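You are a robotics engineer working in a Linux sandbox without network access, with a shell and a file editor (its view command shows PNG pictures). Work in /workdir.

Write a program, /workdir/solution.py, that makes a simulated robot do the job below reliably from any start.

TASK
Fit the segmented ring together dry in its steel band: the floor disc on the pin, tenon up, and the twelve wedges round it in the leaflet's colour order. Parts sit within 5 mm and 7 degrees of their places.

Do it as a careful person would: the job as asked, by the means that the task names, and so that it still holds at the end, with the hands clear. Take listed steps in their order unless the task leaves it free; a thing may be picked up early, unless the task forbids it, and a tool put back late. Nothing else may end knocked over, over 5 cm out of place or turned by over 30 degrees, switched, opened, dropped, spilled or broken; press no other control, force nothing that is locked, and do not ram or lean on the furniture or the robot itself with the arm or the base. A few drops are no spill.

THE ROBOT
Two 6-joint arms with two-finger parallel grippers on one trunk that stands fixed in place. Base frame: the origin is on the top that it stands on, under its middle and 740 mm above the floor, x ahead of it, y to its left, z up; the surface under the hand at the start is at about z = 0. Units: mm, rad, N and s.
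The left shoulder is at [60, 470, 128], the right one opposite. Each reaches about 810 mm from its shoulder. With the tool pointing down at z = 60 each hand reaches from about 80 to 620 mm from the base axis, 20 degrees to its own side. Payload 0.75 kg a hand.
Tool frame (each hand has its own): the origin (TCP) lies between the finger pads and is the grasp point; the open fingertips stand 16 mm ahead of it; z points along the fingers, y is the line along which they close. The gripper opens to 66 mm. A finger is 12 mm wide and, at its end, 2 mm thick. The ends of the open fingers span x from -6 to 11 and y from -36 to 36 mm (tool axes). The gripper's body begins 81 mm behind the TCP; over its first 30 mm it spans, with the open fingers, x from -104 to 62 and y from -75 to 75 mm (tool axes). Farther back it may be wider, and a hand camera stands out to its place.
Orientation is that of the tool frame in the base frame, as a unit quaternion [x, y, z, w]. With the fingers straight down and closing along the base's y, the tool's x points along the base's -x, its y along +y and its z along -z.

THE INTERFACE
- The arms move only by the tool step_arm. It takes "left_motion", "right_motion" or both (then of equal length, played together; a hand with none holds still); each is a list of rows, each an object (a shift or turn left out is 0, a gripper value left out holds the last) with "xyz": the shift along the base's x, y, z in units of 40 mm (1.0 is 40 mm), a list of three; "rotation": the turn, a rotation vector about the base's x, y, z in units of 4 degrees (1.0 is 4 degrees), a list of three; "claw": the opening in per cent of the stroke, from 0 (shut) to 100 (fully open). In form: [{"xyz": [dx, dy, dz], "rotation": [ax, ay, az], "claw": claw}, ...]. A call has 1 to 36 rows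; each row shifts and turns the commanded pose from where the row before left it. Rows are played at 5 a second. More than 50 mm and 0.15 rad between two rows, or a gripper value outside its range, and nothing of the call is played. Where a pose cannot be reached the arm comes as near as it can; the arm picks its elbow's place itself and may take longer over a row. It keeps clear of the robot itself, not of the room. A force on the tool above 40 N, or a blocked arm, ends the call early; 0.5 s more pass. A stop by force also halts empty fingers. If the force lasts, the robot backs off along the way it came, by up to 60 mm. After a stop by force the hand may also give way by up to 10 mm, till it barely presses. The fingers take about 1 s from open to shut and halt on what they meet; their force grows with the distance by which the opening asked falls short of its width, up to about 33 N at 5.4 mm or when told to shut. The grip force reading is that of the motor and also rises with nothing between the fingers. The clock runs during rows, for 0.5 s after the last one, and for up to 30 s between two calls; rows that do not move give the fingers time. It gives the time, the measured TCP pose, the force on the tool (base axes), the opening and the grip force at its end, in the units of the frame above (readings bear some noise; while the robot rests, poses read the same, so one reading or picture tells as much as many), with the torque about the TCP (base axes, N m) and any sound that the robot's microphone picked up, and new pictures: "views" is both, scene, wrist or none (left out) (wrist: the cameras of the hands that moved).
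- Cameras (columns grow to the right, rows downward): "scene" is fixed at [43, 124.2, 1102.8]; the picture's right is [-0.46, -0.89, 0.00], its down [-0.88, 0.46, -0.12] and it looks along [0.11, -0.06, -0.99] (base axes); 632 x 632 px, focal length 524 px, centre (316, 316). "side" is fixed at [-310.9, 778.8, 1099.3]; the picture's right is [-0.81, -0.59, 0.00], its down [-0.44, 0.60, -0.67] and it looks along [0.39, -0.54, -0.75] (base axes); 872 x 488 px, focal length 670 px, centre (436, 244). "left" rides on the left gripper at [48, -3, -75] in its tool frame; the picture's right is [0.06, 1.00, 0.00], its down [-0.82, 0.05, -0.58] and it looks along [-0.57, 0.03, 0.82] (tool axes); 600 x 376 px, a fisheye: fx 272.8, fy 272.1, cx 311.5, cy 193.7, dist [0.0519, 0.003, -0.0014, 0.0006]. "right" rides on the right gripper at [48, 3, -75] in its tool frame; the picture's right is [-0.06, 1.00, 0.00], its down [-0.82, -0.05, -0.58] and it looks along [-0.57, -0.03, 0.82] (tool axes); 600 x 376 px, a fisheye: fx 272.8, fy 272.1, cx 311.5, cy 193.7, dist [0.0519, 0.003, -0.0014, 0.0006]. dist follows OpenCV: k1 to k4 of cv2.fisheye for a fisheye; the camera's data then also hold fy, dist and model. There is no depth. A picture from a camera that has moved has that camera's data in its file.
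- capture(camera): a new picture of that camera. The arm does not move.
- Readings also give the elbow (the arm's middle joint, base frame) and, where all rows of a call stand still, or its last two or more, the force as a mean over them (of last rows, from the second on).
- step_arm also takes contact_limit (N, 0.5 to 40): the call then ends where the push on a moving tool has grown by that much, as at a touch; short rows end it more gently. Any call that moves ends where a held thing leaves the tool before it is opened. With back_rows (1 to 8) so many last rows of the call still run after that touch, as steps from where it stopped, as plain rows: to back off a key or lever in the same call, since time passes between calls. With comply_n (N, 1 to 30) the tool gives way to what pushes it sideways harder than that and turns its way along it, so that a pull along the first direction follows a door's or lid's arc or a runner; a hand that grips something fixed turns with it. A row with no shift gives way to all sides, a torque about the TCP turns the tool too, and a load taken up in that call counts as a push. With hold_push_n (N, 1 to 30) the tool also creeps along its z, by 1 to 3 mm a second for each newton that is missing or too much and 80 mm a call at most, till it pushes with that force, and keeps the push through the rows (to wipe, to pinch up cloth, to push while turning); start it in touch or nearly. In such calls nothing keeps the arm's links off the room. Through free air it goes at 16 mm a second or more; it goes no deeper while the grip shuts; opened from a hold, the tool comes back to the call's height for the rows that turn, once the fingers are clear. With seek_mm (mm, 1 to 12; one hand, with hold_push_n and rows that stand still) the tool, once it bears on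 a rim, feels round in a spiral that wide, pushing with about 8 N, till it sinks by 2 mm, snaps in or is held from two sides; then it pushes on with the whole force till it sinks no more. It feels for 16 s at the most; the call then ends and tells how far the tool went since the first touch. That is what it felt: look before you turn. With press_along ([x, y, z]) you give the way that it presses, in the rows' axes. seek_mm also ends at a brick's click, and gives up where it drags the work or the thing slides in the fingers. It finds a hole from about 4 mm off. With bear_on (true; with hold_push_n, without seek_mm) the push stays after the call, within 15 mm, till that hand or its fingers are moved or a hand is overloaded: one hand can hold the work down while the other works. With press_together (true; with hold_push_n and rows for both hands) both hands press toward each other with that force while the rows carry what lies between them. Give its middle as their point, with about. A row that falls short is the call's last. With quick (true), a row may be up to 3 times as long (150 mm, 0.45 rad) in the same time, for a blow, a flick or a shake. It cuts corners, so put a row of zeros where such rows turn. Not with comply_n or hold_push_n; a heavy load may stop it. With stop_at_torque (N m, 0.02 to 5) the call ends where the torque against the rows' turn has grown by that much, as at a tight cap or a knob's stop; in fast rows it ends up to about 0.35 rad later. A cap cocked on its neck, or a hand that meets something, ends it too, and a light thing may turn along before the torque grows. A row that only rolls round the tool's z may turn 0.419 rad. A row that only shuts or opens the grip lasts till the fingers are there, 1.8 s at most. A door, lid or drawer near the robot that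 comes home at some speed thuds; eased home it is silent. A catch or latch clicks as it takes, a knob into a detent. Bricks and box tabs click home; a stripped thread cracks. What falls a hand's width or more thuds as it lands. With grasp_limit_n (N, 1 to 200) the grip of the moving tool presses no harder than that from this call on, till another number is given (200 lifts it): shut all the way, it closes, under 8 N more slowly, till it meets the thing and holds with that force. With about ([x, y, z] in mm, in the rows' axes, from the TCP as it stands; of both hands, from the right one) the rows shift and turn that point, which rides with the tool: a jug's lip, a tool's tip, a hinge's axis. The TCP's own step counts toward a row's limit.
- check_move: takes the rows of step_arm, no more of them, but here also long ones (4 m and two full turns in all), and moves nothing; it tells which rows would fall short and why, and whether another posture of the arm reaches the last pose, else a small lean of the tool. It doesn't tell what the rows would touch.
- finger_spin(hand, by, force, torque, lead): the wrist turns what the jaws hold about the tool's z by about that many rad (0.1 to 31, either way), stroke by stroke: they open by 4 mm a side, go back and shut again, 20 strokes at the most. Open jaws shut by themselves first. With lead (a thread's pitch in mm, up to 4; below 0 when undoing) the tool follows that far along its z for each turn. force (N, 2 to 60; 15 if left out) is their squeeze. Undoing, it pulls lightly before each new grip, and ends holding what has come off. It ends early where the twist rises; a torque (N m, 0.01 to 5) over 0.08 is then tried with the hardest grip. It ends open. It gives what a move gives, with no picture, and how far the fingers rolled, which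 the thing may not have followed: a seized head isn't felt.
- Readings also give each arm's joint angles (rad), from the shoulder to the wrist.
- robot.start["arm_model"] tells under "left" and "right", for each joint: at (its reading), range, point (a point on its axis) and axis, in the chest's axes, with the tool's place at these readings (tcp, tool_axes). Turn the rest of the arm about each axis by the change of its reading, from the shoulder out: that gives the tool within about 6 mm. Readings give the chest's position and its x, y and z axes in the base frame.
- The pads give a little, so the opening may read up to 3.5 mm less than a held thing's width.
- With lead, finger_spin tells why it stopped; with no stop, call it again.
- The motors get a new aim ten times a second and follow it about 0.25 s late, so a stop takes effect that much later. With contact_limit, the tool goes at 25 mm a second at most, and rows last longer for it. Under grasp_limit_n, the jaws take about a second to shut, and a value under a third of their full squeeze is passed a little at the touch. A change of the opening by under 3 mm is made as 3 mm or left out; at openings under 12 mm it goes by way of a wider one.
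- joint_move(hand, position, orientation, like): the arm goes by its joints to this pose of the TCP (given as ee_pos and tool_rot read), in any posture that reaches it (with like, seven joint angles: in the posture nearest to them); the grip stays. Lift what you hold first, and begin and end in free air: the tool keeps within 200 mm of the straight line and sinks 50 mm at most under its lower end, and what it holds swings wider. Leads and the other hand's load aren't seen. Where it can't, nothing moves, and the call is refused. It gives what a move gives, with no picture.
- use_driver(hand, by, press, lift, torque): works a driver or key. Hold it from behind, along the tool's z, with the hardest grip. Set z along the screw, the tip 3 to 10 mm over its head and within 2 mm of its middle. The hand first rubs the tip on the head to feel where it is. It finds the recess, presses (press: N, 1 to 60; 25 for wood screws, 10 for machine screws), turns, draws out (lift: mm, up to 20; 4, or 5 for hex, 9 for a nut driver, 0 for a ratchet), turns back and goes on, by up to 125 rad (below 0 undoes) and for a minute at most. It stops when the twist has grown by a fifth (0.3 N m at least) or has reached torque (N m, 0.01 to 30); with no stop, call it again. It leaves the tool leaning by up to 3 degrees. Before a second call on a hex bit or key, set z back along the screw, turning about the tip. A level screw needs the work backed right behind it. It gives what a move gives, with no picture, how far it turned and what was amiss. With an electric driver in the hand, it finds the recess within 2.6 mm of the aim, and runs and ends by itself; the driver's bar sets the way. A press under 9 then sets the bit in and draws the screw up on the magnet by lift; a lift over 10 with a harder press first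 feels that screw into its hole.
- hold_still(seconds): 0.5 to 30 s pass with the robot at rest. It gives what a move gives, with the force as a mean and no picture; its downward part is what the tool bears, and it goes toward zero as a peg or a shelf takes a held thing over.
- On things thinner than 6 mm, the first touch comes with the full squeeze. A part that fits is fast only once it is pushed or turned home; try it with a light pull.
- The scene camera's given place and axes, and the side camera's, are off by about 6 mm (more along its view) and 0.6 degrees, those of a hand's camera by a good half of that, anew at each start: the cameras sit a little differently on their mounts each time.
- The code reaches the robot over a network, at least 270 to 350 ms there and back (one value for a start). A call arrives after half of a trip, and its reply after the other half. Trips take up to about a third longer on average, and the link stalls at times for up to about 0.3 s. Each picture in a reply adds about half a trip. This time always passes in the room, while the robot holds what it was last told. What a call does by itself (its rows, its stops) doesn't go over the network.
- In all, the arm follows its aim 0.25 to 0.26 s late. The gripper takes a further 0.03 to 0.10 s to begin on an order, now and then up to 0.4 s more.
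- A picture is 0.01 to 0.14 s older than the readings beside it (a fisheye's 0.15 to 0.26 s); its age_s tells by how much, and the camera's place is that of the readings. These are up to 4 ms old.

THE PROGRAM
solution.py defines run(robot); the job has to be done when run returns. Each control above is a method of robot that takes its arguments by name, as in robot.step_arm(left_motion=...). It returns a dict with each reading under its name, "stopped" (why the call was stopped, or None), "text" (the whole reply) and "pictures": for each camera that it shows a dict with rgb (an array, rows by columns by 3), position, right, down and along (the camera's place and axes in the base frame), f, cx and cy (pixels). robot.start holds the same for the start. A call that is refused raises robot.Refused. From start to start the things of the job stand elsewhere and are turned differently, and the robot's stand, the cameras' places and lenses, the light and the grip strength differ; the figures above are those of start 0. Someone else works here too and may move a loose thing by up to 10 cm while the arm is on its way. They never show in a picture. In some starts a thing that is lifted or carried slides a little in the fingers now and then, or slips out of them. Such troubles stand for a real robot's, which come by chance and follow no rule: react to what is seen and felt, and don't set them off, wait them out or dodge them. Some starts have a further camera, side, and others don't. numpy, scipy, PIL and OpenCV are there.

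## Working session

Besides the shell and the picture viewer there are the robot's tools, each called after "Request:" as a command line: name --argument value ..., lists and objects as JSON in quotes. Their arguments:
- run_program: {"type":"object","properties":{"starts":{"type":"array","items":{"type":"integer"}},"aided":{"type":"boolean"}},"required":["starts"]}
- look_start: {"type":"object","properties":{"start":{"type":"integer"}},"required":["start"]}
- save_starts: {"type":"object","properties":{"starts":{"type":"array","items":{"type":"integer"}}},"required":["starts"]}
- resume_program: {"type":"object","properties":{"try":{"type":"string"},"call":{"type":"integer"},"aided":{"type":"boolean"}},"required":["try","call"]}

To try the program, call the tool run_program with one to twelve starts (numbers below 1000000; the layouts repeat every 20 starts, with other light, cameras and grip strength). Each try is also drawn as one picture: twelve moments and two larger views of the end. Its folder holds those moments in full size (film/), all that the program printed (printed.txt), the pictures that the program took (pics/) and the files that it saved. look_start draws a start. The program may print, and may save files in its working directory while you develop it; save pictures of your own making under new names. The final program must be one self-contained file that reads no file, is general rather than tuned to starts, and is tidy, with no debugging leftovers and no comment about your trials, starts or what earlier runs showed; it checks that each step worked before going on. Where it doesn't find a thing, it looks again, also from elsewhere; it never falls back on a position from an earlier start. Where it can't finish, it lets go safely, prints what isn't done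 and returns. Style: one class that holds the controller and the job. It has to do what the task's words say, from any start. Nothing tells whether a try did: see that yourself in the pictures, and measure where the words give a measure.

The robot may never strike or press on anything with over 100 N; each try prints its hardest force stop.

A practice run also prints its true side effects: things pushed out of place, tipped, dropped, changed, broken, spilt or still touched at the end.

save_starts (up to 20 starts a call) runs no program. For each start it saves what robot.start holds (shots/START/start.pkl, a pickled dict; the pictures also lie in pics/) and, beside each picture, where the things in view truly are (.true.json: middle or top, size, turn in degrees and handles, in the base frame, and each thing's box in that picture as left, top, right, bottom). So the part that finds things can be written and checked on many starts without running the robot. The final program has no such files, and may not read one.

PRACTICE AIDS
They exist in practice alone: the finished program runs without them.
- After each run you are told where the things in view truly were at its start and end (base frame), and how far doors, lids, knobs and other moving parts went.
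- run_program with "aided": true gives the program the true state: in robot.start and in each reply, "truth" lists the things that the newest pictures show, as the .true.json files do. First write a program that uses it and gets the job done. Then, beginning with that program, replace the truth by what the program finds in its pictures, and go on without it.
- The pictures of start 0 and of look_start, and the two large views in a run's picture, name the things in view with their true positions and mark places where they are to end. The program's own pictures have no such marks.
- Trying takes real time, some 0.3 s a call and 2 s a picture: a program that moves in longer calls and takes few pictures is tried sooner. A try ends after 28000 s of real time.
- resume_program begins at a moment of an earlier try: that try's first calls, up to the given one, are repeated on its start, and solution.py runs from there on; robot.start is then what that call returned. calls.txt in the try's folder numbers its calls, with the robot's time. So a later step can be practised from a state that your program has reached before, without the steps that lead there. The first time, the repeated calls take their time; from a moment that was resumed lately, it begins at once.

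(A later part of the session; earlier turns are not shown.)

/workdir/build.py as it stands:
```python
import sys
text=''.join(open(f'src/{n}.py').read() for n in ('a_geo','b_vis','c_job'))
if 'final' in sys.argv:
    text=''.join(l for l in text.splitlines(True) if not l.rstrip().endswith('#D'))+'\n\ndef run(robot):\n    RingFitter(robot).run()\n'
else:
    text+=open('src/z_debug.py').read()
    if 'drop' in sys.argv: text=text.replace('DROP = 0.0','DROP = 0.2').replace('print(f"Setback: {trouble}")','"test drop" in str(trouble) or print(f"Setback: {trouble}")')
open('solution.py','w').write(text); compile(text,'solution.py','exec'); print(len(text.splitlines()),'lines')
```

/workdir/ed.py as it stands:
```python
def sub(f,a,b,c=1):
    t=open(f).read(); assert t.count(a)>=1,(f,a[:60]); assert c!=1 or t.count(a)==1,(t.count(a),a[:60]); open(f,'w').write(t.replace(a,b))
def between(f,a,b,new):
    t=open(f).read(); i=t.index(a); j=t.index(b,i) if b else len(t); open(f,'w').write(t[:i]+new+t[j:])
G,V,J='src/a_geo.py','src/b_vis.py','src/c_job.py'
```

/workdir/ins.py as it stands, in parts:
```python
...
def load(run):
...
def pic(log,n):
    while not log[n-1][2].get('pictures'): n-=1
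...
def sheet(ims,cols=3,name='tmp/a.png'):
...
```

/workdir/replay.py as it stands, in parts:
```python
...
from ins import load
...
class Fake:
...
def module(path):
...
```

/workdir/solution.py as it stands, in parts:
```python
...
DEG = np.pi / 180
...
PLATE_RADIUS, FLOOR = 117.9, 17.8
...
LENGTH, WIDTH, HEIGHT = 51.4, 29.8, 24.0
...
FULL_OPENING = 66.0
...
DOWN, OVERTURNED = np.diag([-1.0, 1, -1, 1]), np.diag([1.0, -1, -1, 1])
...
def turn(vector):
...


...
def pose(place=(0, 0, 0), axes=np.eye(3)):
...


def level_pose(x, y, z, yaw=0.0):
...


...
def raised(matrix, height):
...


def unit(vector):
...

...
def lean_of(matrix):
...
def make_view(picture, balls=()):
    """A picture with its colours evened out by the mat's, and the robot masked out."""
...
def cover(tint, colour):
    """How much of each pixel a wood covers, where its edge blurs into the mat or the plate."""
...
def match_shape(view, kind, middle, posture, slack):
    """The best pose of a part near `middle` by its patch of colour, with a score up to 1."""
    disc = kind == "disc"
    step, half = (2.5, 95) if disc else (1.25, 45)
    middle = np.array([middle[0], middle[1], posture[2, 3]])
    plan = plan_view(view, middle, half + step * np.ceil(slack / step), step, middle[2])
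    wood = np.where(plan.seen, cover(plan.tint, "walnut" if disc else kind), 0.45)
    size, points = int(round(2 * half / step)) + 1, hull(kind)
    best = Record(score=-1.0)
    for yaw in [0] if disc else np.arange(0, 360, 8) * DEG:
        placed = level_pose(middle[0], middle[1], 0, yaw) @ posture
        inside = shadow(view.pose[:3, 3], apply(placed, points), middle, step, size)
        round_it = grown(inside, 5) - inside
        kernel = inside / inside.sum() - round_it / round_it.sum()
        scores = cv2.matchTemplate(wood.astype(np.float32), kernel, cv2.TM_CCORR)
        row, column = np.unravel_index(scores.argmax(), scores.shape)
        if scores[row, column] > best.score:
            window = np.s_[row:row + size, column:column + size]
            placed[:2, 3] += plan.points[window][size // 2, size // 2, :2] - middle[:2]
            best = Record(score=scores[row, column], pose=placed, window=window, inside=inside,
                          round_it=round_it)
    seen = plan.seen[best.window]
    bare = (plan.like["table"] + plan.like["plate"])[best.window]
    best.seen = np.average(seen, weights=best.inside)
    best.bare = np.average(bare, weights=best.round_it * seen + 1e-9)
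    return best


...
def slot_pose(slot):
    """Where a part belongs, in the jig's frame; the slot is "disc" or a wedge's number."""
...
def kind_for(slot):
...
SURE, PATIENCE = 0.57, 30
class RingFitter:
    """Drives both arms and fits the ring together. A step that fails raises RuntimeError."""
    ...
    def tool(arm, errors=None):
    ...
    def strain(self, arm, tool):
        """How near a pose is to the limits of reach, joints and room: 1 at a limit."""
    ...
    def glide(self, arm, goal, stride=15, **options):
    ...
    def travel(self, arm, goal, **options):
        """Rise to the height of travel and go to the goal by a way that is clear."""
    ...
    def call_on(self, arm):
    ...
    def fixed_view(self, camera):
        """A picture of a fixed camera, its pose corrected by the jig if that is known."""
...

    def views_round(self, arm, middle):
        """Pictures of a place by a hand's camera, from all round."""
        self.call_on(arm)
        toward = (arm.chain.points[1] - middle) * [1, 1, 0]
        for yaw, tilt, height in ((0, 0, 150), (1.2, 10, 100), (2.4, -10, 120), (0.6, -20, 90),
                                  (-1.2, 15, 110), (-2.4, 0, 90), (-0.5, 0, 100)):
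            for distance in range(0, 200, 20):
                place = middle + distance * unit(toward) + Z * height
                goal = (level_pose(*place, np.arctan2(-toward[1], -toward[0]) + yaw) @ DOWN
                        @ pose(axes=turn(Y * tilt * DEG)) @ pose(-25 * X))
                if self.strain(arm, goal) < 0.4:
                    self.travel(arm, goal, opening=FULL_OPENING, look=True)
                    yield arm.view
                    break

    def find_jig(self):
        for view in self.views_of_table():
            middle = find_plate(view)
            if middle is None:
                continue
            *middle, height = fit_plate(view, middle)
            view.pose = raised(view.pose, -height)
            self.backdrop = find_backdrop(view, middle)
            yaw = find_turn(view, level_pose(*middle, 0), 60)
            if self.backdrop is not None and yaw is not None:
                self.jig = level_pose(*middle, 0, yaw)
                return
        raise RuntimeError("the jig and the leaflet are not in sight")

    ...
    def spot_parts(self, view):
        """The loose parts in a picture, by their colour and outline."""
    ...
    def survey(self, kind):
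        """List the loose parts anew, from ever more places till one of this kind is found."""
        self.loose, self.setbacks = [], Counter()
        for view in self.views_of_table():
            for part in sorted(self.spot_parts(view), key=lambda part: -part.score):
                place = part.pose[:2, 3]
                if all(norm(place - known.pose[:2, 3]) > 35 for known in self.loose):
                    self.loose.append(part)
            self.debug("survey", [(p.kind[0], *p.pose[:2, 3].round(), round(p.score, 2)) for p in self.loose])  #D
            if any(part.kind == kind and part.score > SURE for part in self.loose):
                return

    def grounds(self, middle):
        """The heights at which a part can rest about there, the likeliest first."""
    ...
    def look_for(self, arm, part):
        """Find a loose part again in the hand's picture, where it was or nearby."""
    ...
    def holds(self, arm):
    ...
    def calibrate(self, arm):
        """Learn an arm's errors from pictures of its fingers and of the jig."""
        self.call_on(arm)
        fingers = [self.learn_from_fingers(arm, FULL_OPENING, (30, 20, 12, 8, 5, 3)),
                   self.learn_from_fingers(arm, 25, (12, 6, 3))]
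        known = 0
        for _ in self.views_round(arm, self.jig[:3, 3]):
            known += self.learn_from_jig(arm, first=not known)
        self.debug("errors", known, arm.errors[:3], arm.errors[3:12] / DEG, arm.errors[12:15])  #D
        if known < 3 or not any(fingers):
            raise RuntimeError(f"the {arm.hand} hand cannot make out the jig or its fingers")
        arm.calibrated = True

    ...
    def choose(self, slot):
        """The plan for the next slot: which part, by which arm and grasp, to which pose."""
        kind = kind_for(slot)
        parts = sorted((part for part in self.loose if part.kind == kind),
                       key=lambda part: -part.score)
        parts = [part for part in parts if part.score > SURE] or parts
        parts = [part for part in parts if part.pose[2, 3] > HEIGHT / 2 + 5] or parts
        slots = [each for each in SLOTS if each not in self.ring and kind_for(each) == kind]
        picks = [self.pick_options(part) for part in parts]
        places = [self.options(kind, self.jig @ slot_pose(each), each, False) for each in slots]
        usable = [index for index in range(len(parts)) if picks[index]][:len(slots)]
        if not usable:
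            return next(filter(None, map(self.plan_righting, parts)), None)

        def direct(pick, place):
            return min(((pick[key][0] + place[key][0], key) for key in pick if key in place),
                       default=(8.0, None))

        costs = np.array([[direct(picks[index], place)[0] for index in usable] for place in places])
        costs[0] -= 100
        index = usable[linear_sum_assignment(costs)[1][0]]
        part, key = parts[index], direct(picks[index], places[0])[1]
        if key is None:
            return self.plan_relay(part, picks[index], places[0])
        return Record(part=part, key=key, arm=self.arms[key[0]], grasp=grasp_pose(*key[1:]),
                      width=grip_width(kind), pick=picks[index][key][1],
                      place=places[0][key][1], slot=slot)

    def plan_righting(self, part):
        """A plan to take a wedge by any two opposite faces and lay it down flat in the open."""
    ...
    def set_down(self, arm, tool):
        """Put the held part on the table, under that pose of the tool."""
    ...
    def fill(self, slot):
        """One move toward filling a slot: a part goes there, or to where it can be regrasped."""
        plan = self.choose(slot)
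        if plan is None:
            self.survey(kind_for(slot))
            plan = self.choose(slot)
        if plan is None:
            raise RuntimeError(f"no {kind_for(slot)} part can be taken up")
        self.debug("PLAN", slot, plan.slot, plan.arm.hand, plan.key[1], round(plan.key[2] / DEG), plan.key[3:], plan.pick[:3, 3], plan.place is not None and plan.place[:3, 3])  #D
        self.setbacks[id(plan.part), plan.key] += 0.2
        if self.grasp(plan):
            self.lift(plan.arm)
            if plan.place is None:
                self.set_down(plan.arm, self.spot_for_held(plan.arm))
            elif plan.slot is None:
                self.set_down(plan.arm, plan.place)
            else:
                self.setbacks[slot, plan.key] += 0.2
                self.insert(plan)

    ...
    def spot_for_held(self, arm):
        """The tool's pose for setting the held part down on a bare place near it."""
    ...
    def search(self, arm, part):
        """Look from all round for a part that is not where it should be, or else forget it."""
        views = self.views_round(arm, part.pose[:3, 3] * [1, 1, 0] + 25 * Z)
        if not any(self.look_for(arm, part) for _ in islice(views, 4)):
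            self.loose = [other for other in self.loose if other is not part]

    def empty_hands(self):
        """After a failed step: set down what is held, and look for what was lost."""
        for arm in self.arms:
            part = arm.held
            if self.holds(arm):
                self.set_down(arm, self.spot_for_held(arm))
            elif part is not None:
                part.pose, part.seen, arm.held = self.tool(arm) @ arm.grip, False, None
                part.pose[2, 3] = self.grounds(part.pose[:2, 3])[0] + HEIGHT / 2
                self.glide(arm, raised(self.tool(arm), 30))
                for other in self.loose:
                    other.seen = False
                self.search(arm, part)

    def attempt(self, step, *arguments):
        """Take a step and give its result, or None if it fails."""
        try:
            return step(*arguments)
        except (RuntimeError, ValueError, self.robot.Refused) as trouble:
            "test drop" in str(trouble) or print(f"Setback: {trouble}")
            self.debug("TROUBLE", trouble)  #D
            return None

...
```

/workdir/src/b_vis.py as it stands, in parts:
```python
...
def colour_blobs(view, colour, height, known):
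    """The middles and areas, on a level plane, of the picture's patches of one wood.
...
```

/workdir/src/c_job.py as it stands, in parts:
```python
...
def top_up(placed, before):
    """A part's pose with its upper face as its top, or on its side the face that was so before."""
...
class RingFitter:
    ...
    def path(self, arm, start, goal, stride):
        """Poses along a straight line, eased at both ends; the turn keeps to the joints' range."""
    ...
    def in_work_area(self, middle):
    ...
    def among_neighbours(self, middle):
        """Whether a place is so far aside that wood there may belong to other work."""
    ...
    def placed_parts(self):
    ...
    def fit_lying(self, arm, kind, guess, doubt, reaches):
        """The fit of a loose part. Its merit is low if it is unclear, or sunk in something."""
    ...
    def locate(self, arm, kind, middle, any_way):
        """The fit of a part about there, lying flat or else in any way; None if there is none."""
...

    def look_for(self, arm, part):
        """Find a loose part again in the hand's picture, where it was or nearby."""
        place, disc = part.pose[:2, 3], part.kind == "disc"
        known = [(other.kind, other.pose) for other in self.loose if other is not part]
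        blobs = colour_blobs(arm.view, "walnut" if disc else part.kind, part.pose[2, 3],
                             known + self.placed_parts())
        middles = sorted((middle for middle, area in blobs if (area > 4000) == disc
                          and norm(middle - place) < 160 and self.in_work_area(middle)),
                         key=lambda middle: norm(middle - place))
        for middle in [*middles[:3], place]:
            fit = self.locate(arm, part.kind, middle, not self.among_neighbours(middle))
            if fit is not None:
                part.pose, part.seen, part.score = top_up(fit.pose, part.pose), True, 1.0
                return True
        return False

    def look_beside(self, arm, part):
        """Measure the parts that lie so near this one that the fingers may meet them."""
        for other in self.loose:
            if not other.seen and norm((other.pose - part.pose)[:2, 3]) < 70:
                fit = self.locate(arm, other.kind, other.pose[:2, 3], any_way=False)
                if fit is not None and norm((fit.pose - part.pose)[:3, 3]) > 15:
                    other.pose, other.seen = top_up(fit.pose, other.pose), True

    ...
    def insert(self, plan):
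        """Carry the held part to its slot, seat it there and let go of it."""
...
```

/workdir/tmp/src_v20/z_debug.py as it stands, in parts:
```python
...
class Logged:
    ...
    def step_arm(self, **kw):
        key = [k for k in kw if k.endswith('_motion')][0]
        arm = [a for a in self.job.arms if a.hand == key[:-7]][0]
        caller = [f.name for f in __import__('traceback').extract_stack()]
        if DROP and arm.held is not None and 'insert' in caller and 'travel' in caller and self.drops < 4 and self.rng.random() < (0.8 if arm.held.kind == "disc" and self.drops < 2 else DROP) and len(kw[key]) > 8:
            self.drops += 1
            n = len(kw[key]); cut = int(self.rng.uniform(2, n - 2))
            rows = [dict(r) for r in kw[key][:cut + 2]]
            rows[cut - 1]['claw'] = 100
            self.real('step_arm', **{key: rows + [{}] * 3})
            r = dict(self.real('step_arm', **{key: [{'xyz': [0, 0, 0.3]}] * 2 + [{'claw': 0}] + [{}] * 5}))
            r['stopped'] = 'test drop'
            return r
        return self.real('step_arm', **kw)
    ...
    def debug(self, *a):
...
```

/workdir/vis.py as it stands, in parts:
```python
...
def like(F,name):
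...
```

```bash
cd /workdir && cat > tmp/v1.py <<'EOF'
import sys; sys.path.insert(0,'.')
from ins import *
ims=[]
for run,ns in (('runs/022_start67',(110,112,113,115)),('runs/022_start61',(155,157,158,159,328,329,343,350))):
    st,log=load(run)
    for n in ns:
        im=pic(log,n)['rgb'][:,:,::-1].copy()
        if im.shape[1]==632: im=cv2.resize(im[100:288,260:560],None,fx=2,fy=2)
        if im.shape[1]==872: im=im[:376,250:850].copy()
        cv2.putText(im,f'{run[-2:]}:{n}',(5,20),0,.6,(0,255,255),2); ims.append(im)
sheet(ims,3)
EOF
python3 tmp/v1.py
```

```text
(no output)
```

View /workdir/tmp/a.png

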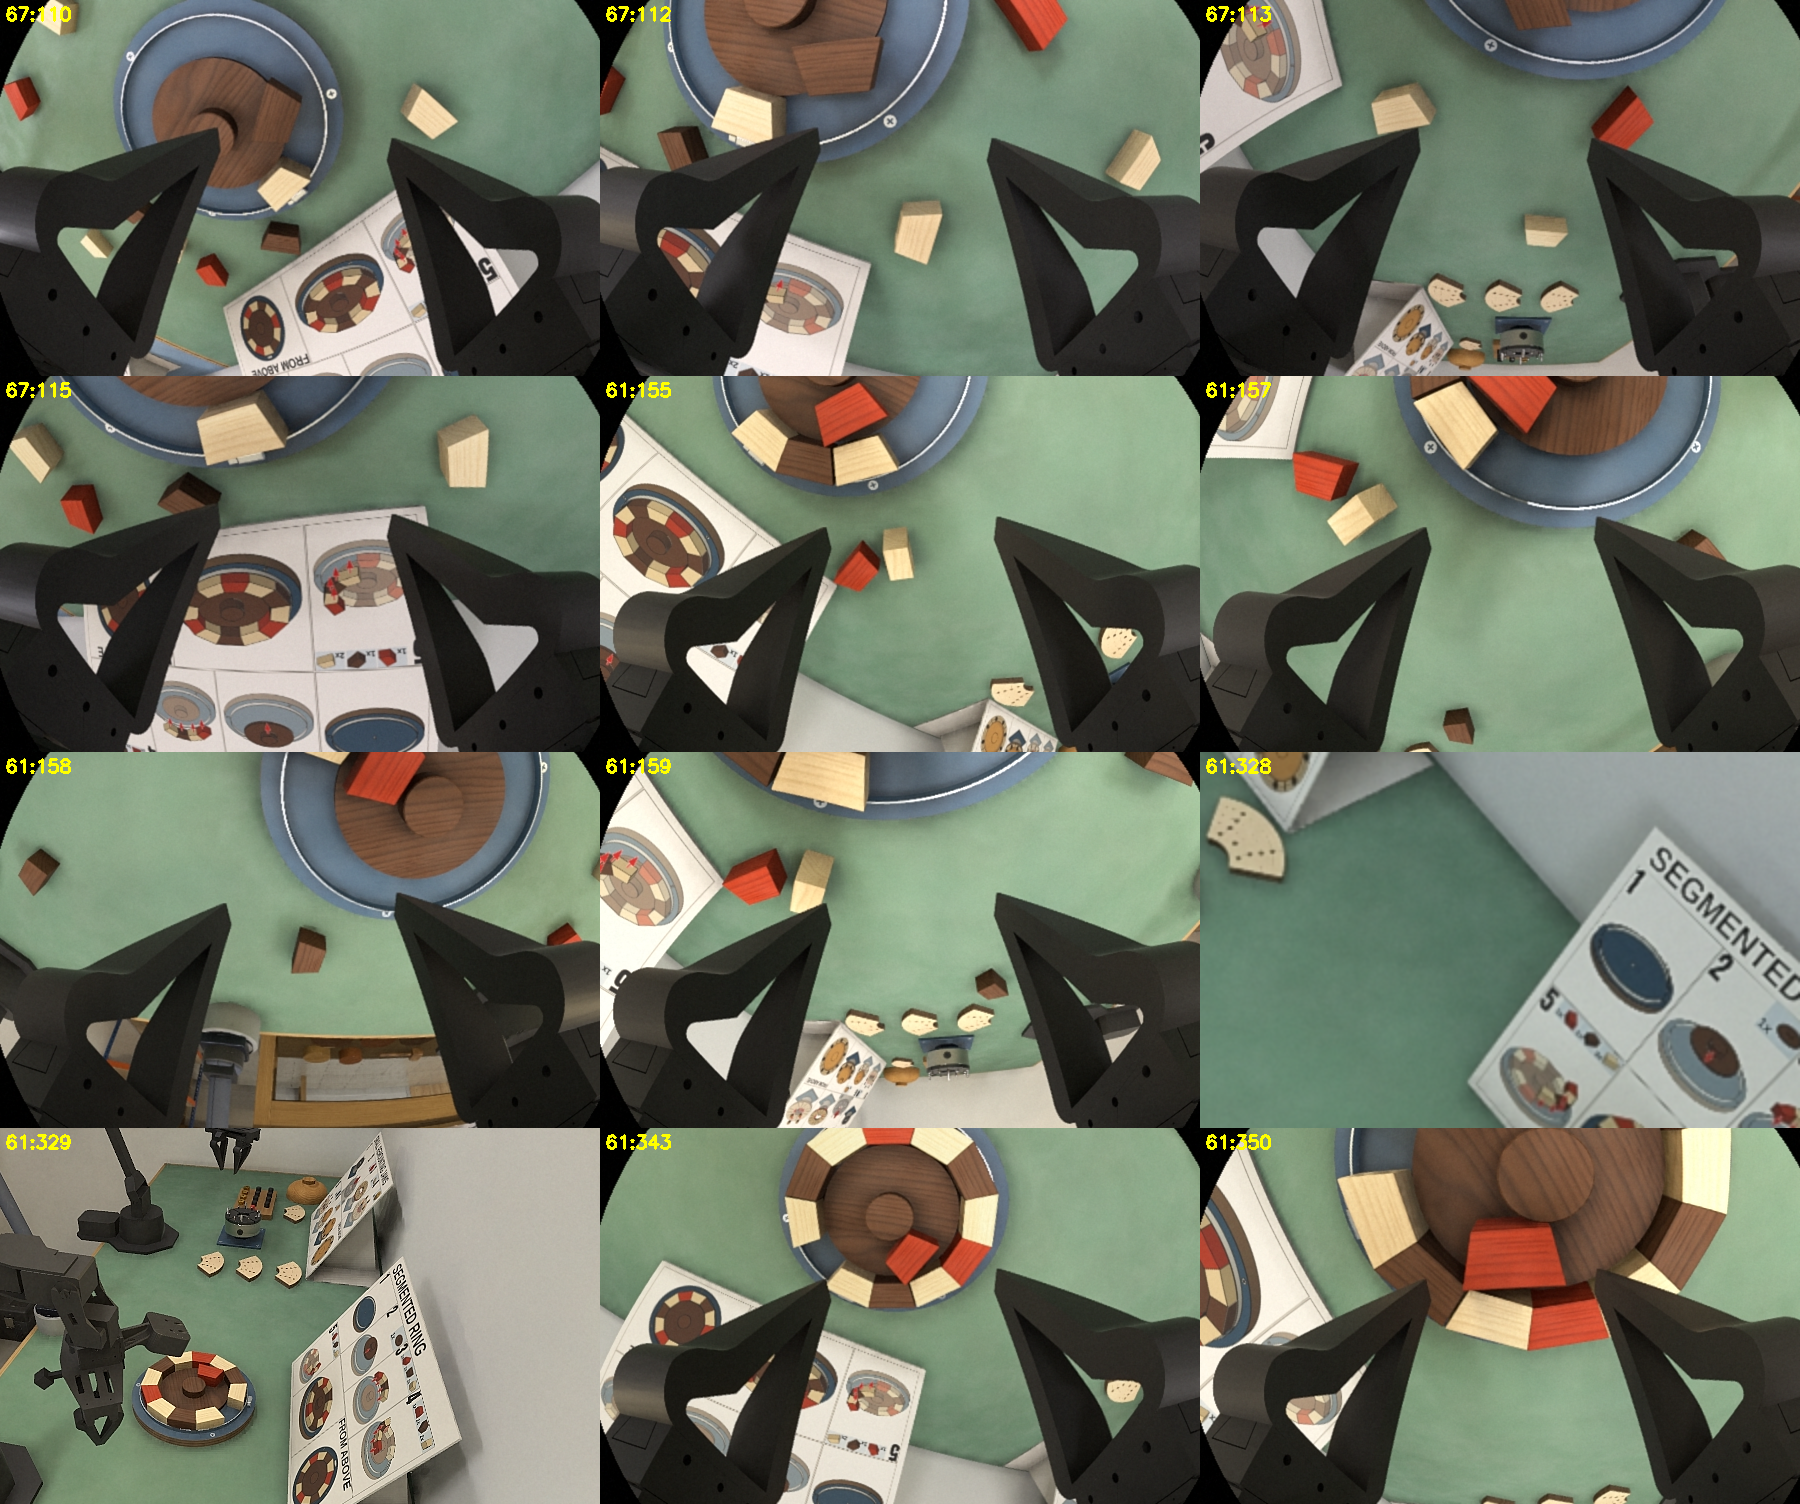

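```bash
cd /workdir && cat > tmp/n1.py <<'EOF'
import sys,glob,pickle,re; sys.path.insert(0,'.')
import numpy as np
tot=0
for run in sorted(glob.glob('runs/0[12]*')):
    try: L=pickle.load(open(run+'/log.pkl','rb'))
    except Exception: continue
    log=L[1]; tot+=1; dbg=open(run+'/debug.txt').read().splitlines()
    for n,(name,kw,r) in enumerate(log,1):
        if r.get('stopped') and 'left the tool' in r['stopped']:
            h='left' if 'left_motion' in kw else 'right'
            plan=[l for l in dbg if ' PLAN ' in l and int(l.split()[0])<n][-1]
            g=[int(l.split()[0]) for l in dbg if 'gripped' in l and int(l.split()[0])<=n+1]
            print(run[5:],n,r['stopped'][:18],'of',len(kw[h+'_motion']),np.round(r[h+'_ee_pos']),'|',plan[:100],'| gripped at',g[-1:] )
    for l in dbg:
        if ' held ' in l:
            v=np.array(re.findall(r'-?\d+\.\d*',l.split('[')[1]),float)
            if np.abs(v[:3]).max()>3.5 and float(l.split()[3])>0.7: print('   slide',run[5:],l)
print(tot)
EOF
python3 tmp/n1.py | cut -c1-220
```

```text
   slide 011_start1 69  held 42 0.72 [ 0.1  1.   4.8 -0.3  0.1  0.2]
   slide 011_start3 178  held 62 0.78 [-0.   0.2 -4.   2.7  0.2  0. ]
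011_start5 82 stopped in row 10  of 10 [ 32. 110.  89.] | 75 PLAN 2 2 left -1 0 [ 46.3 109.9  28.8] [371.3  92.4  46.8] | gripped at [68]Traceback (most recent call last):
  File "/workdir/tmp/n1.py", line 16, in <module>
    v=np.array(re.findall(r'-?\d+\.\d*',l.split('[')[1]),float)
                                        ~~~~~~~~~~~~^^^
IndexError: list index out of range
```

```bash
cd /workdir && sed -i "s/if ' held ' in l:/if '  held ' in l and '[' in l:/" tmp/n1.py && python3 tmp/n1.py | cut -c1-200 | grep -v "slide 02[02]"
```

```text
   slide 011_start1 69  held 42 0.72 [ 0.1  1.   4.8 -0.3  0.1  0.2]
   slide 011_start3 178  held 62 0.78 [-0.   0.2 -4.   2.7  0.2  0. ]
011_start5 82 stopped in row 10  of 10 [ 32. 110.  89.] | 75 PLAN 2 2 left -1 0 [ 46.3 109.9  28.8] [371.3  92.4  46.8] | gripped at [68]
   slide 011_start5 191  held 72 0.82 [-0.   0.2 -3.6  0.8  0.2 -0.2]
   slide 011_start5 219  held 65 0.82 [-0.  -0.1 -3.7  0.2  0.   0.2]
011_start6 41 stopped in row 16  of 36 [416. 277.  90.] | 32 PLAN disc disc left 1 0 [470.2 402.5  29. ] [297.3  79.9  46.8] | gripped at [39]
   slide 012_start9 66  held 75 0.96 [-0.1 -1.   4.2 -0.1 -0.  -0. ]
   slide 014_start17 223  held 52 0.91 [-0.1  0.2 -3.7  1.1 -0.1 -0.3]
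   slide 014_start19 326  held 31 0.78 [ 0.1  4.5 -0.3 -0.5  0.1 -0. ]
   slide 014_start8 120  held 70 0.9 [ 0.   0.2 -3.8  0.  -0.3 -0. ]
   slide 014_start8 208  held 86 1.0 [ 0.1 -0.1 -5.7 -1.   0.1 -0.1]
   slide 018_start103 191  held 58 0.87 [-0.1  0.2 -5.3  3.4 -0.1  0.1]
   slide 018_start17 119  held 82 0.95 [-0.1 -0.2 -3.7 -2.1 -0.   0.2]
   slide 019_start25 176  held 72 0.93 [ 0.1  0.2 -3.7  1.3  0.1 -0. ]
019_start39 44 stopped in row 10  of 14 [388. 142. 100.] | 35 PLAN disc disc left 1 8 () [538.2 429.2  27.1] [362.1  68.4  46.3] | gripped at [41]
019_start39 53 stopped in row 7 ( of 10 [424. 206.  97.] | 46 PLAN disc disc left 1 -8 () [428.9 197.   42.1] [361.2  64.4  47. ] | gripped at [41]
   slide 019_start39 41  held 72 1.0 [-0.   0.3 -6.6  0.2 -0.1  0. ]
021_start54 110 stopped in row 7 ( of 10 [286. 352.  82.] | 103 PLAN 3 3 left -1 0 () [293.7 362.1  29. ] [263.1 108.9  46.8] | gripped at [96]
   slide 021_start54 81  held 70 0.95 [ 0.   0.  -5.3  0.  -0.1 -0.1]
   slide 021_start54 169  held 78 0.96 [-0.1 -0.9 -7.2 -0.2 -0.3 -0.1]
   slide 021_start62 44  held 84 0.99 [-0.   0.1 -3.8  0.2  0.1 -0. ]
   slide 021_start62 194  held 59 0.87 [ 0.  -0.1 -4.9  0.7 -0.1 -0.1]
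76
```

```bash
cd /workdir && cat t_loc.py; cp -r src tmp/src_v22
```

```text
import pickle,numpy as np,re,sys,glob
for d in sorted(glob.glob(f'runs/{sys.argv[1]}_start*')):
    s,log,st=pickle.load(open(d+'/log.pkl','rb')); L=open(d+'/debug.txt').read().splitlines(); out=[]; bad=[]
    for i,l in enumerate(L):
        m=re.match(r'(\d+)  askew ([-\d.]+) (\d+) ([-\d.]+) \[(.*)\] (\d+)',l)
        if not m: continue
        n=int(m[1]); kind=L[i-1].split()[2]; p=np.array(m[5].split(),float); merit=float(m[4])
        k=n
        while 'truth' not in log[k-1][2] or not log[k-1][2].get('pictures'): k-=1
        T=log[k-1][2]['truth']; T=T['things'] if isinstance(T,dict) and 'things' in T else T
        if isinstance(T,dict): T=[t for v in T.values() for t in (v['things'] if isinstance(v,dict) else v)]
        T=[t for t in T if (kind in t['name'] and ('disc' in t['name'])==(kind=='disc'))]
        dd=min([(np.linalg.norm(np.array(t['centre'])-p),t['centre'][2]) for t in T],default=(999,0))
        if merit>0.4 or dd[0]<25: (out if dd[0]<25 else bad).append(f'{n}:{kind[0]}{merit:.2f}/{dd[0]:.0f}mm/dz{p[2]-dd[1]:.0f}/{m[6]}°' if dd[0]<25 else f'{merit:.2f}')
    print(d,'\n  true',' '.join(out),'\n  false',' '.join(sorted(bad)[::-1][:15]))
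```

```bash
cd /workdir && cat > tmp/e.py <<'EOF'
from ed import *
sub(V,'''    wood = np.where(plan.seen, cover(plan.tint, "walnut" if disc else kind), 0.45)
''','''    colour, on_wood = "walnut" if disc else kind, middle[2] > FLOOR + HEIGHT / 3
    wood = np.where(plan.seen, plan.like[colour] if on_wood else cover(plan.tint, colour), 0.45)
''')
between(J,'    def views_round(','    def find_jig(','''    def views_round(self, arm, middle, whole=False):
        """Pictures of a place by a hand's camera from all round: centred, or of the `whole` jig."""
        self.call_on(arm)
        toward = (arm.chain.points[1] - middle) * [1, 1, 0]
        for yaw, tilt, height in ((0, 0, 150), (1.2, 10, 100), (2.4, -10, 120), (0.6, -20, 90),
                                  (-1.2, 15, 110), (-2.4, 0, 90), (-0.5, 0, 100)):
            aside = pose(axes=turn(Y * tilt * DEG)) @ pose(-25 * X) if whole else np.eye(4)
            for distance in range(0, 200, 20):
                place = middle + distance * unit(toward) + Z * height
                goal = level_pose(*place, np.arctan2(-toward[1], -toward[0]) + yaw) @ DOWN @ aside
                if self.strain(arm, goal) < 0.4:
                    self.travel(arm, goal, opening=FULL_OPENING, look=True)
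                    yield arm.view
                    break

''')
sub(J,'''        for _ in self.views_round(arm, self.jig[:3, 3]):
            known +=''','''        for _ in self.views_round(arm, self.jig[:3, 3], whole=True):
            known +=''')
sub(J,'''            for _ in self.views_round(arm, self.jig[:3, 3]):
                self.sight_jig''','''            for _ in self.views_round(arm, self.jig[:3, 3], whole=True):
                self.sight_jig''')
sub(J,'''        """List the loose parts anew, from ever more places till one of this kind is found."""
        self.loose, self.setbacks = [], Counter()
''','''        """Add to the list of loose parts, from ever more places till one of this kind is in it."""
''')
sub(J,'''        kind = kind_for(slot)
        parts = sorted((part for part in self.loose if part.kind == kind),
                       key=lambda part: -part.score)
        parts = [part for part in parts if part.score > SURE] or parts
        parts = [part for part in parts if part.pose[2, 3] > HEIGHT / 2 + 5] or parts
''','''        kind, goal = kind_for(slot), self.jig @ slot_pose(slot)
        for part in self.loose:
            if part.kind != kind and norm((part.pose - goal)[:2, 3]) < 38:
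                return self.plan_righting(part)
        parts = sorted((part for part in self.loose if part.kind == kind),
                       key=lambda part: -part.score)
        parts = ([part for part in parts if part.pose[2, 3] > HEIGHT / 2 + 5]
                 or [part for part in parts if part.score > SURE] or parts)
''')
sub(J,'''        if plan is None:
            self.survey(kind_for(slot))
''','''        if plan is None:
            self.loose, self.setbacks = [], Counter()
            self.survey(kind_for(slot))
''')
sub(J,'for _ in islice(views, 4)):','for _ in islice(views, 5)):')
between(J,'    def empty_hands(','    def attempt(','''    def empty_hands(self):
        """After a failed step: set down what is held, and look for what is lost or in the way."""
        for arm in self.arms:
            part = arm.held
            if part is None:
                continue
            if self.holds(arm):
                self.set_down(arm, self.spot_for_held(arm))
            else:
                part.pose, part.seen, arm.held = self.tool(arm) @ arm.grip, False, None
                part.pose[2, 3] = self.grounds(part.pose[:2, 3])[0] + HEIGHT / 2
                self.glide(arm, raised(self.tool(arm), 30))
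                for other in self.loose:
                    other.seen = False
                self.search(arm, part)
            self.survey(part.kind)

''')
EOF
PYTHONPATH=. python3 tmp/e.py && python3 build.py drop && cat > tmp/l2.py <<'EOF'
"""Old against new look_for on logged states in or near the jig; and the survey's view of the jig."""
import sys,glob,pickle; sys.path.insert(0,'.')
from replay import *
from ins import pic
from multiprocessing import Pool
np.set_printoptions(precision=0,suppress=True,linewidth=220)
def one(run):
    st,log=load(run); states=pickle.load(open(run+'/log.pkl','rb'))[2]; out=[]
    mods=[module(run+'/solution.py'),module('solution.py')]
    def job(S,n):
        hand,vp,ajig,jig,back,loose,ring,part,mine=copy.deepcopy(states[n])
        class R: start=st
        S.RingFitter.debug=lambda self,*a: lines.append(a)
        J=S.RingFitter(R); J.jig=jig; J.backdrop=S.Record(**back); J.ring={k:S.Record(**p) for k,p in ring.items()}
        part=S.Record(**part); J.loose=[part if m else S.Record(**p) for p,m in zip(loose,mine)]
        arm=[a for a in J.arms if a.hand==hand][0]; arm.jig=ajig
        return J,arm,part,vp
    for n,s in states.items():
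        if np.linalg.norm(s[7]['pose'][:2,3]-s[3][:2,3])>125 or s[7]['kind']=='disc': continue
        res=[]
        for S in mods:
            lines=[]; J,arm,part,vp=job(S,n); S.RingFitter.debug=lambda self,*a: lines.append(a)
            arm.view=S.make_view(pic(log,n)); arm.view.pose=vp
            ok=J.look_for(arm,part)
            best=max([(l[4] if l[0]==' locate' else l[3]) for l in lines],default=0)
            res.append((ok,best,part.pose[:3,3],S.lean_of(part.pose)/S.DEG))
        a,b=res
        if a[0]!=b[0] or not a[0] or np.linalg.norm(a[2]-b[2])>3: out.append(f"{run[5:]} {n} {part.kind} old {a[0]} {a[1]:.2f} {a[2]} {a[3]:.0f} new {b[0]} {b[1]:.2f} {b[2]} {b[3]:.0f}")
    for n,l in enumerate(log,1):
        later=[k for k in states if k>n]
        if l[0]=='capture' and n>40 and later and l[1]['camera']=='scene':
            r=[]
            for S in mods:
                lines=[]; J,arm,part,vp=job(S,min(later)); J.reply=[x[2] for x in log[:n] if 'left_elbow' in x[2]][-1]
                class R:
                    @staticmethod
                    def capture(camera): return {'pictures':{camera:pic(log,n)}}
                J.robot=R
                r.append([(p.kind,p.pose[:2,3],round(float(p.score),2)) for p in J.spot_parts(J.fixed_view('scene')) if p.pose[2,3]>17])
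            out.append(f'{run[5:]} scene {n} old {r[0]} new {r[1]}')
    return out
if __name__=='__main__':
    cv2.setNumThreads(1)
    with Pool(2) as p: print('\n'.join(sum(p.map(one,[r for r in sorted(glob.glob('runs/02[02]*')) if r!='runs/020_start51']),[])))
EOF
time python3 tmp/l2.py
```

```text
1837 lines
Still running in the background as job /tmp/bash_jobs.1000/d165773f5d06 (pid 7608).
```

```bash
cat /tmp/bash_jobs.1000/d165773f5d06/stdout /tmp/bash_jobs.1000/d165773f5d06/stderr | cut -c1-200
```

```text
1837 lines
020_start43 96 walnut old True 0.90 [365. 120.  32.] 88 new True 0.88 [357. 124.  43.] 90
020_start43 98 walnut old False 0.29 [365. 120.  32.] 88 new False 0.25 [365. 120.  32.] 88
020_start43 102 walnut old False 0.23 [361. 122.  31.] 88 new False 0.30 [361. 122.  31.] 88
020_start43 106 walnut old False 0.61 [363. 120.  33.] 89 new False 0.61 [363. 120.  33.] 89
020_start43 108 walnut old True 0.88 [362. 121.  34.] 89 new True 0.90 [361. 123.  31.] 85
020_start43 110 walnut old False 0.37 [362. 121.  34.] 89 new False 0.47 [362. 121.  34.] 89
020_start43 114 walnut old False 0.67 [361. 123.  32.] 89 new True 0.70 [357. 122.  40.] 81
020_start43 118 walnut old False 0.49 [361. 123.  31.] 87 new False 0.47 [361. 123.  31.] 87
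020_start43 356 maple old True 0.73 [355. -15.  45.] 81 new True 0.98 [349. -15.  30.] 0
020_start43 scene 123 old [('walnut', array([362., 122.]), 0.65)] new [('walnut', array([362., 123.]), 0.55)]
020_start44 134 maple old False 0.66 [308.  38.  30.] 2 new False 0.66 [308.  38.  30.] 2
020_start44 208 padauk old False 0.00 [285.  -4.  30.] 0 new False 0.00 [285.  -4.  30.] 0
020_start46 60 maple old True 0.79 [386.  68.  42.] 20 new True 0.77 [388.  67.  30.] 0
020_start46 173 maple old False 0.26 [236.  35.  30.] 0 new False 0.24 [236.  35.  30.] 0
020_start46 175 maple old False 0.09 [236.  35.  30.] 0 new False 0.00 [236.  35.  30.] 0
020_start46 176 maple old False 0.00 [236.  35.  30.] 0 new False 0.00 [236.  35.  30.] 0
020_start46 178 maple old False 0.00 [236.  35.  30.] 0 new False 0.00 [236.  35.  30.] 0
020_start46 205 padauk old False 0.00 [237.  -7.  30.] 1 new False 0.00 [237.  -7.  30.] 1
020_start46 scene 268 old [] new []
020_start47 96 walnut old False 0.23 [398.  70.  30.] 5 new False 0.23 [398.  70.  30.] 5
020_start47 98 walnut old False 0.00 [398.  70.  30.] 5 new False 0.00 [398.  70.  30.] 5
020_start47 99 walnut old False 0.00 [398.  70.  30.] 5 new False 0.00 [398.  70.  30.] 5
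020_start47 100 walnut old False 0.00 [398.  70.  30.] 5 new False 0.00 [398.  70.  30.] 5
020_start47 164 padauk old False 0.00 [352.  65.  30.] 1 new False 0.00 [352.  65.  30.] 1
020_start47 scene 288 old [] new []
020_start56 84 maple old False 0.00 [297.   4.  30.] 1 new False 0.02 [297.   4.  30.] 1
020_start56 86 maple old False 0.00 [297.   4.  30.] 1 new False 0.00 [297.   4.  30.] 1
020_start56 87 maple old False 0.06 [297.   4.  30.] 1 new False 0.15 [297.   4.  30.] 1
020_start56 88 maple old False 0.01 [297.   4.  30.] 1 new False 0.01 [297.   4.  30.] 1
020_start56 scene 277 old [] new []
022_start43 95 walnut old True 0.70 [408. 192.  48.] 82 new True 0.68 [415. 201.  24.] 81
022_start61 155 padauk old False 0.68 [ 347. -100.   30.] 1 new False 0.68 [ 347. -100.   30.] 1
022_start61 157 padauk old False 0.59 [ 347. -100.   30.] 1 new True 0.88 [ 367. -146.   38.] 1
022_start61 158 padauk old False 0.37 [ 347. -100.   30.] 1 new True 0.83 [ 367. -145.   36.] 1
022_start61 159 padauk old False 0.00 [ 347. -100.   30.] 1 new False 0.00 [ 347. -100.   30.] 1
022_start61 350 padauk old False 0.59 [ 370. -149.   37.] 0 new True 1.00 [ 370. -149.   38.] 0
022_start61 scene 254 old [] new [('padauk', array([ 373., -145.]), 0.83)]
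022_start61 scene 328 old [] new [('padauk', array([ 373., -145.]), 0.83)]
022_start63 269 padauk old False 0.00 [344. 118.  30.] 1 new False 0.00 [344. 118.  30.] 1
022_start64 195 padauk old False 0.00 [293.  30.  30.] 0 new False 0.00 [293.  30.  30.] 0
022_start65 122 maple old False 0.65 [326.  88.  30.] 1 new False 0.61 [326.  88.  30.] 1
022_start65 124 maple old False 0.11 [326.  88.  30.] 1 new False 0.31 [326.  88.  30.] 1
022_start65 125 maple old False 0.34 [326.  88.  30.] 1 new False 0.17 [326.  88.  30.] 1
022_start65 126 maple old False 0.00 [326.  88.  30.] 1 new False 0.00 [326.  88.  30.] 1
022_start65 scene 393 old [('maple', array([272.,  79.]), 0.58)] new [('maple', array([272.,  76.]), 0.54)]
022_start67 110 walnut old False 0.00 [432.  37.  30.] 2 new False 0.00 [432.  37.  30.] 2
022_start67 112 walnut old False 0.46 [432.  37.  30.] 2 new True 0.81 [398.  39.  35.] 6
022_start67 113 walnut old False 0.23 [432.  37.  30.] 2 new False 0.15 [432.  37.  30.] 2
022_start67 115 walnut old False 0.00 [432.  37.  30.] 2 new False 0.42 [432.  37.  30.] 2
022_start67 scene 376 old [] new []
022_start68 scene 80 old [('disc', array([283.,  82.]), 0.95)] new [('disc', array([283.,  82.]), 0.72)]
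022_start69 297 padauk old True 0.98 [440. -76.  30.] 1 new True 0.75 [439. -78.  33.] 1

real	9m40.118s
user	17m35.899s
sys	0m2.008s
```

```bash
cd /workdir && cat > tmp/e.py <<'EOF'
from ed import *
between(J,'    def look_for(','    def look_beside(','''    def patches_near(self, arm, part):
        """The middles of the patches in the hand's picture that may be this part, nearest first."""
        place, disc = part.pose[:2, 3], part.kind == "disc"
        known = [(other.kind, other.pose) for other in self.loose if other is not part]
        blobs = colour_blobs(arm.view, "walnut" if disc else part.kind, part.pose[2, 3],
                             known + self.placed_parts())
        return sorted((middle for middle, area in blobs if (area > 4000) == disc
                       and norm(middle - place) < 160 and self.in_work_area(middle)),
                      key=lambda middle: norm(middle - place))

    def look_for(self, arm, part):
        """Find a loose part again in the hand's picture, as it lay or else nearby."""
        fit = self.fit_lying(arm, part.kind, part.pose, (5, 3, 1, 8), (10, 6, 3, 2))
        self.debug(" again", part.kind, fit.count, round(fit.merit, 2), fit.pose[:3, 3])  #D
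        if fit.merit < 0.85:
            fits = (self.locate(arm, part.kind, middle, not self.among_neighbours(middle))
                    for middle in [*self.patches_near(arm, part)[:3], part.pose[:2, 3]])
            fit = next(filter(None, fits), None)
        if fit is not None:
            part.pose, part.seen, part.score = top_up(fit.pose, part.pose), True, 1.0
        return fit is not None

''')
sub('src/z_debug.py','cut = int(self.rng.uniform(2, n - 2))','cut = min(30, int(self.rng.uniform(2, n - 2)))')
EOF
PYTHONPATH=. python3 tmp/e.py && python3 build.py drop
```

```text
1843 lines
```

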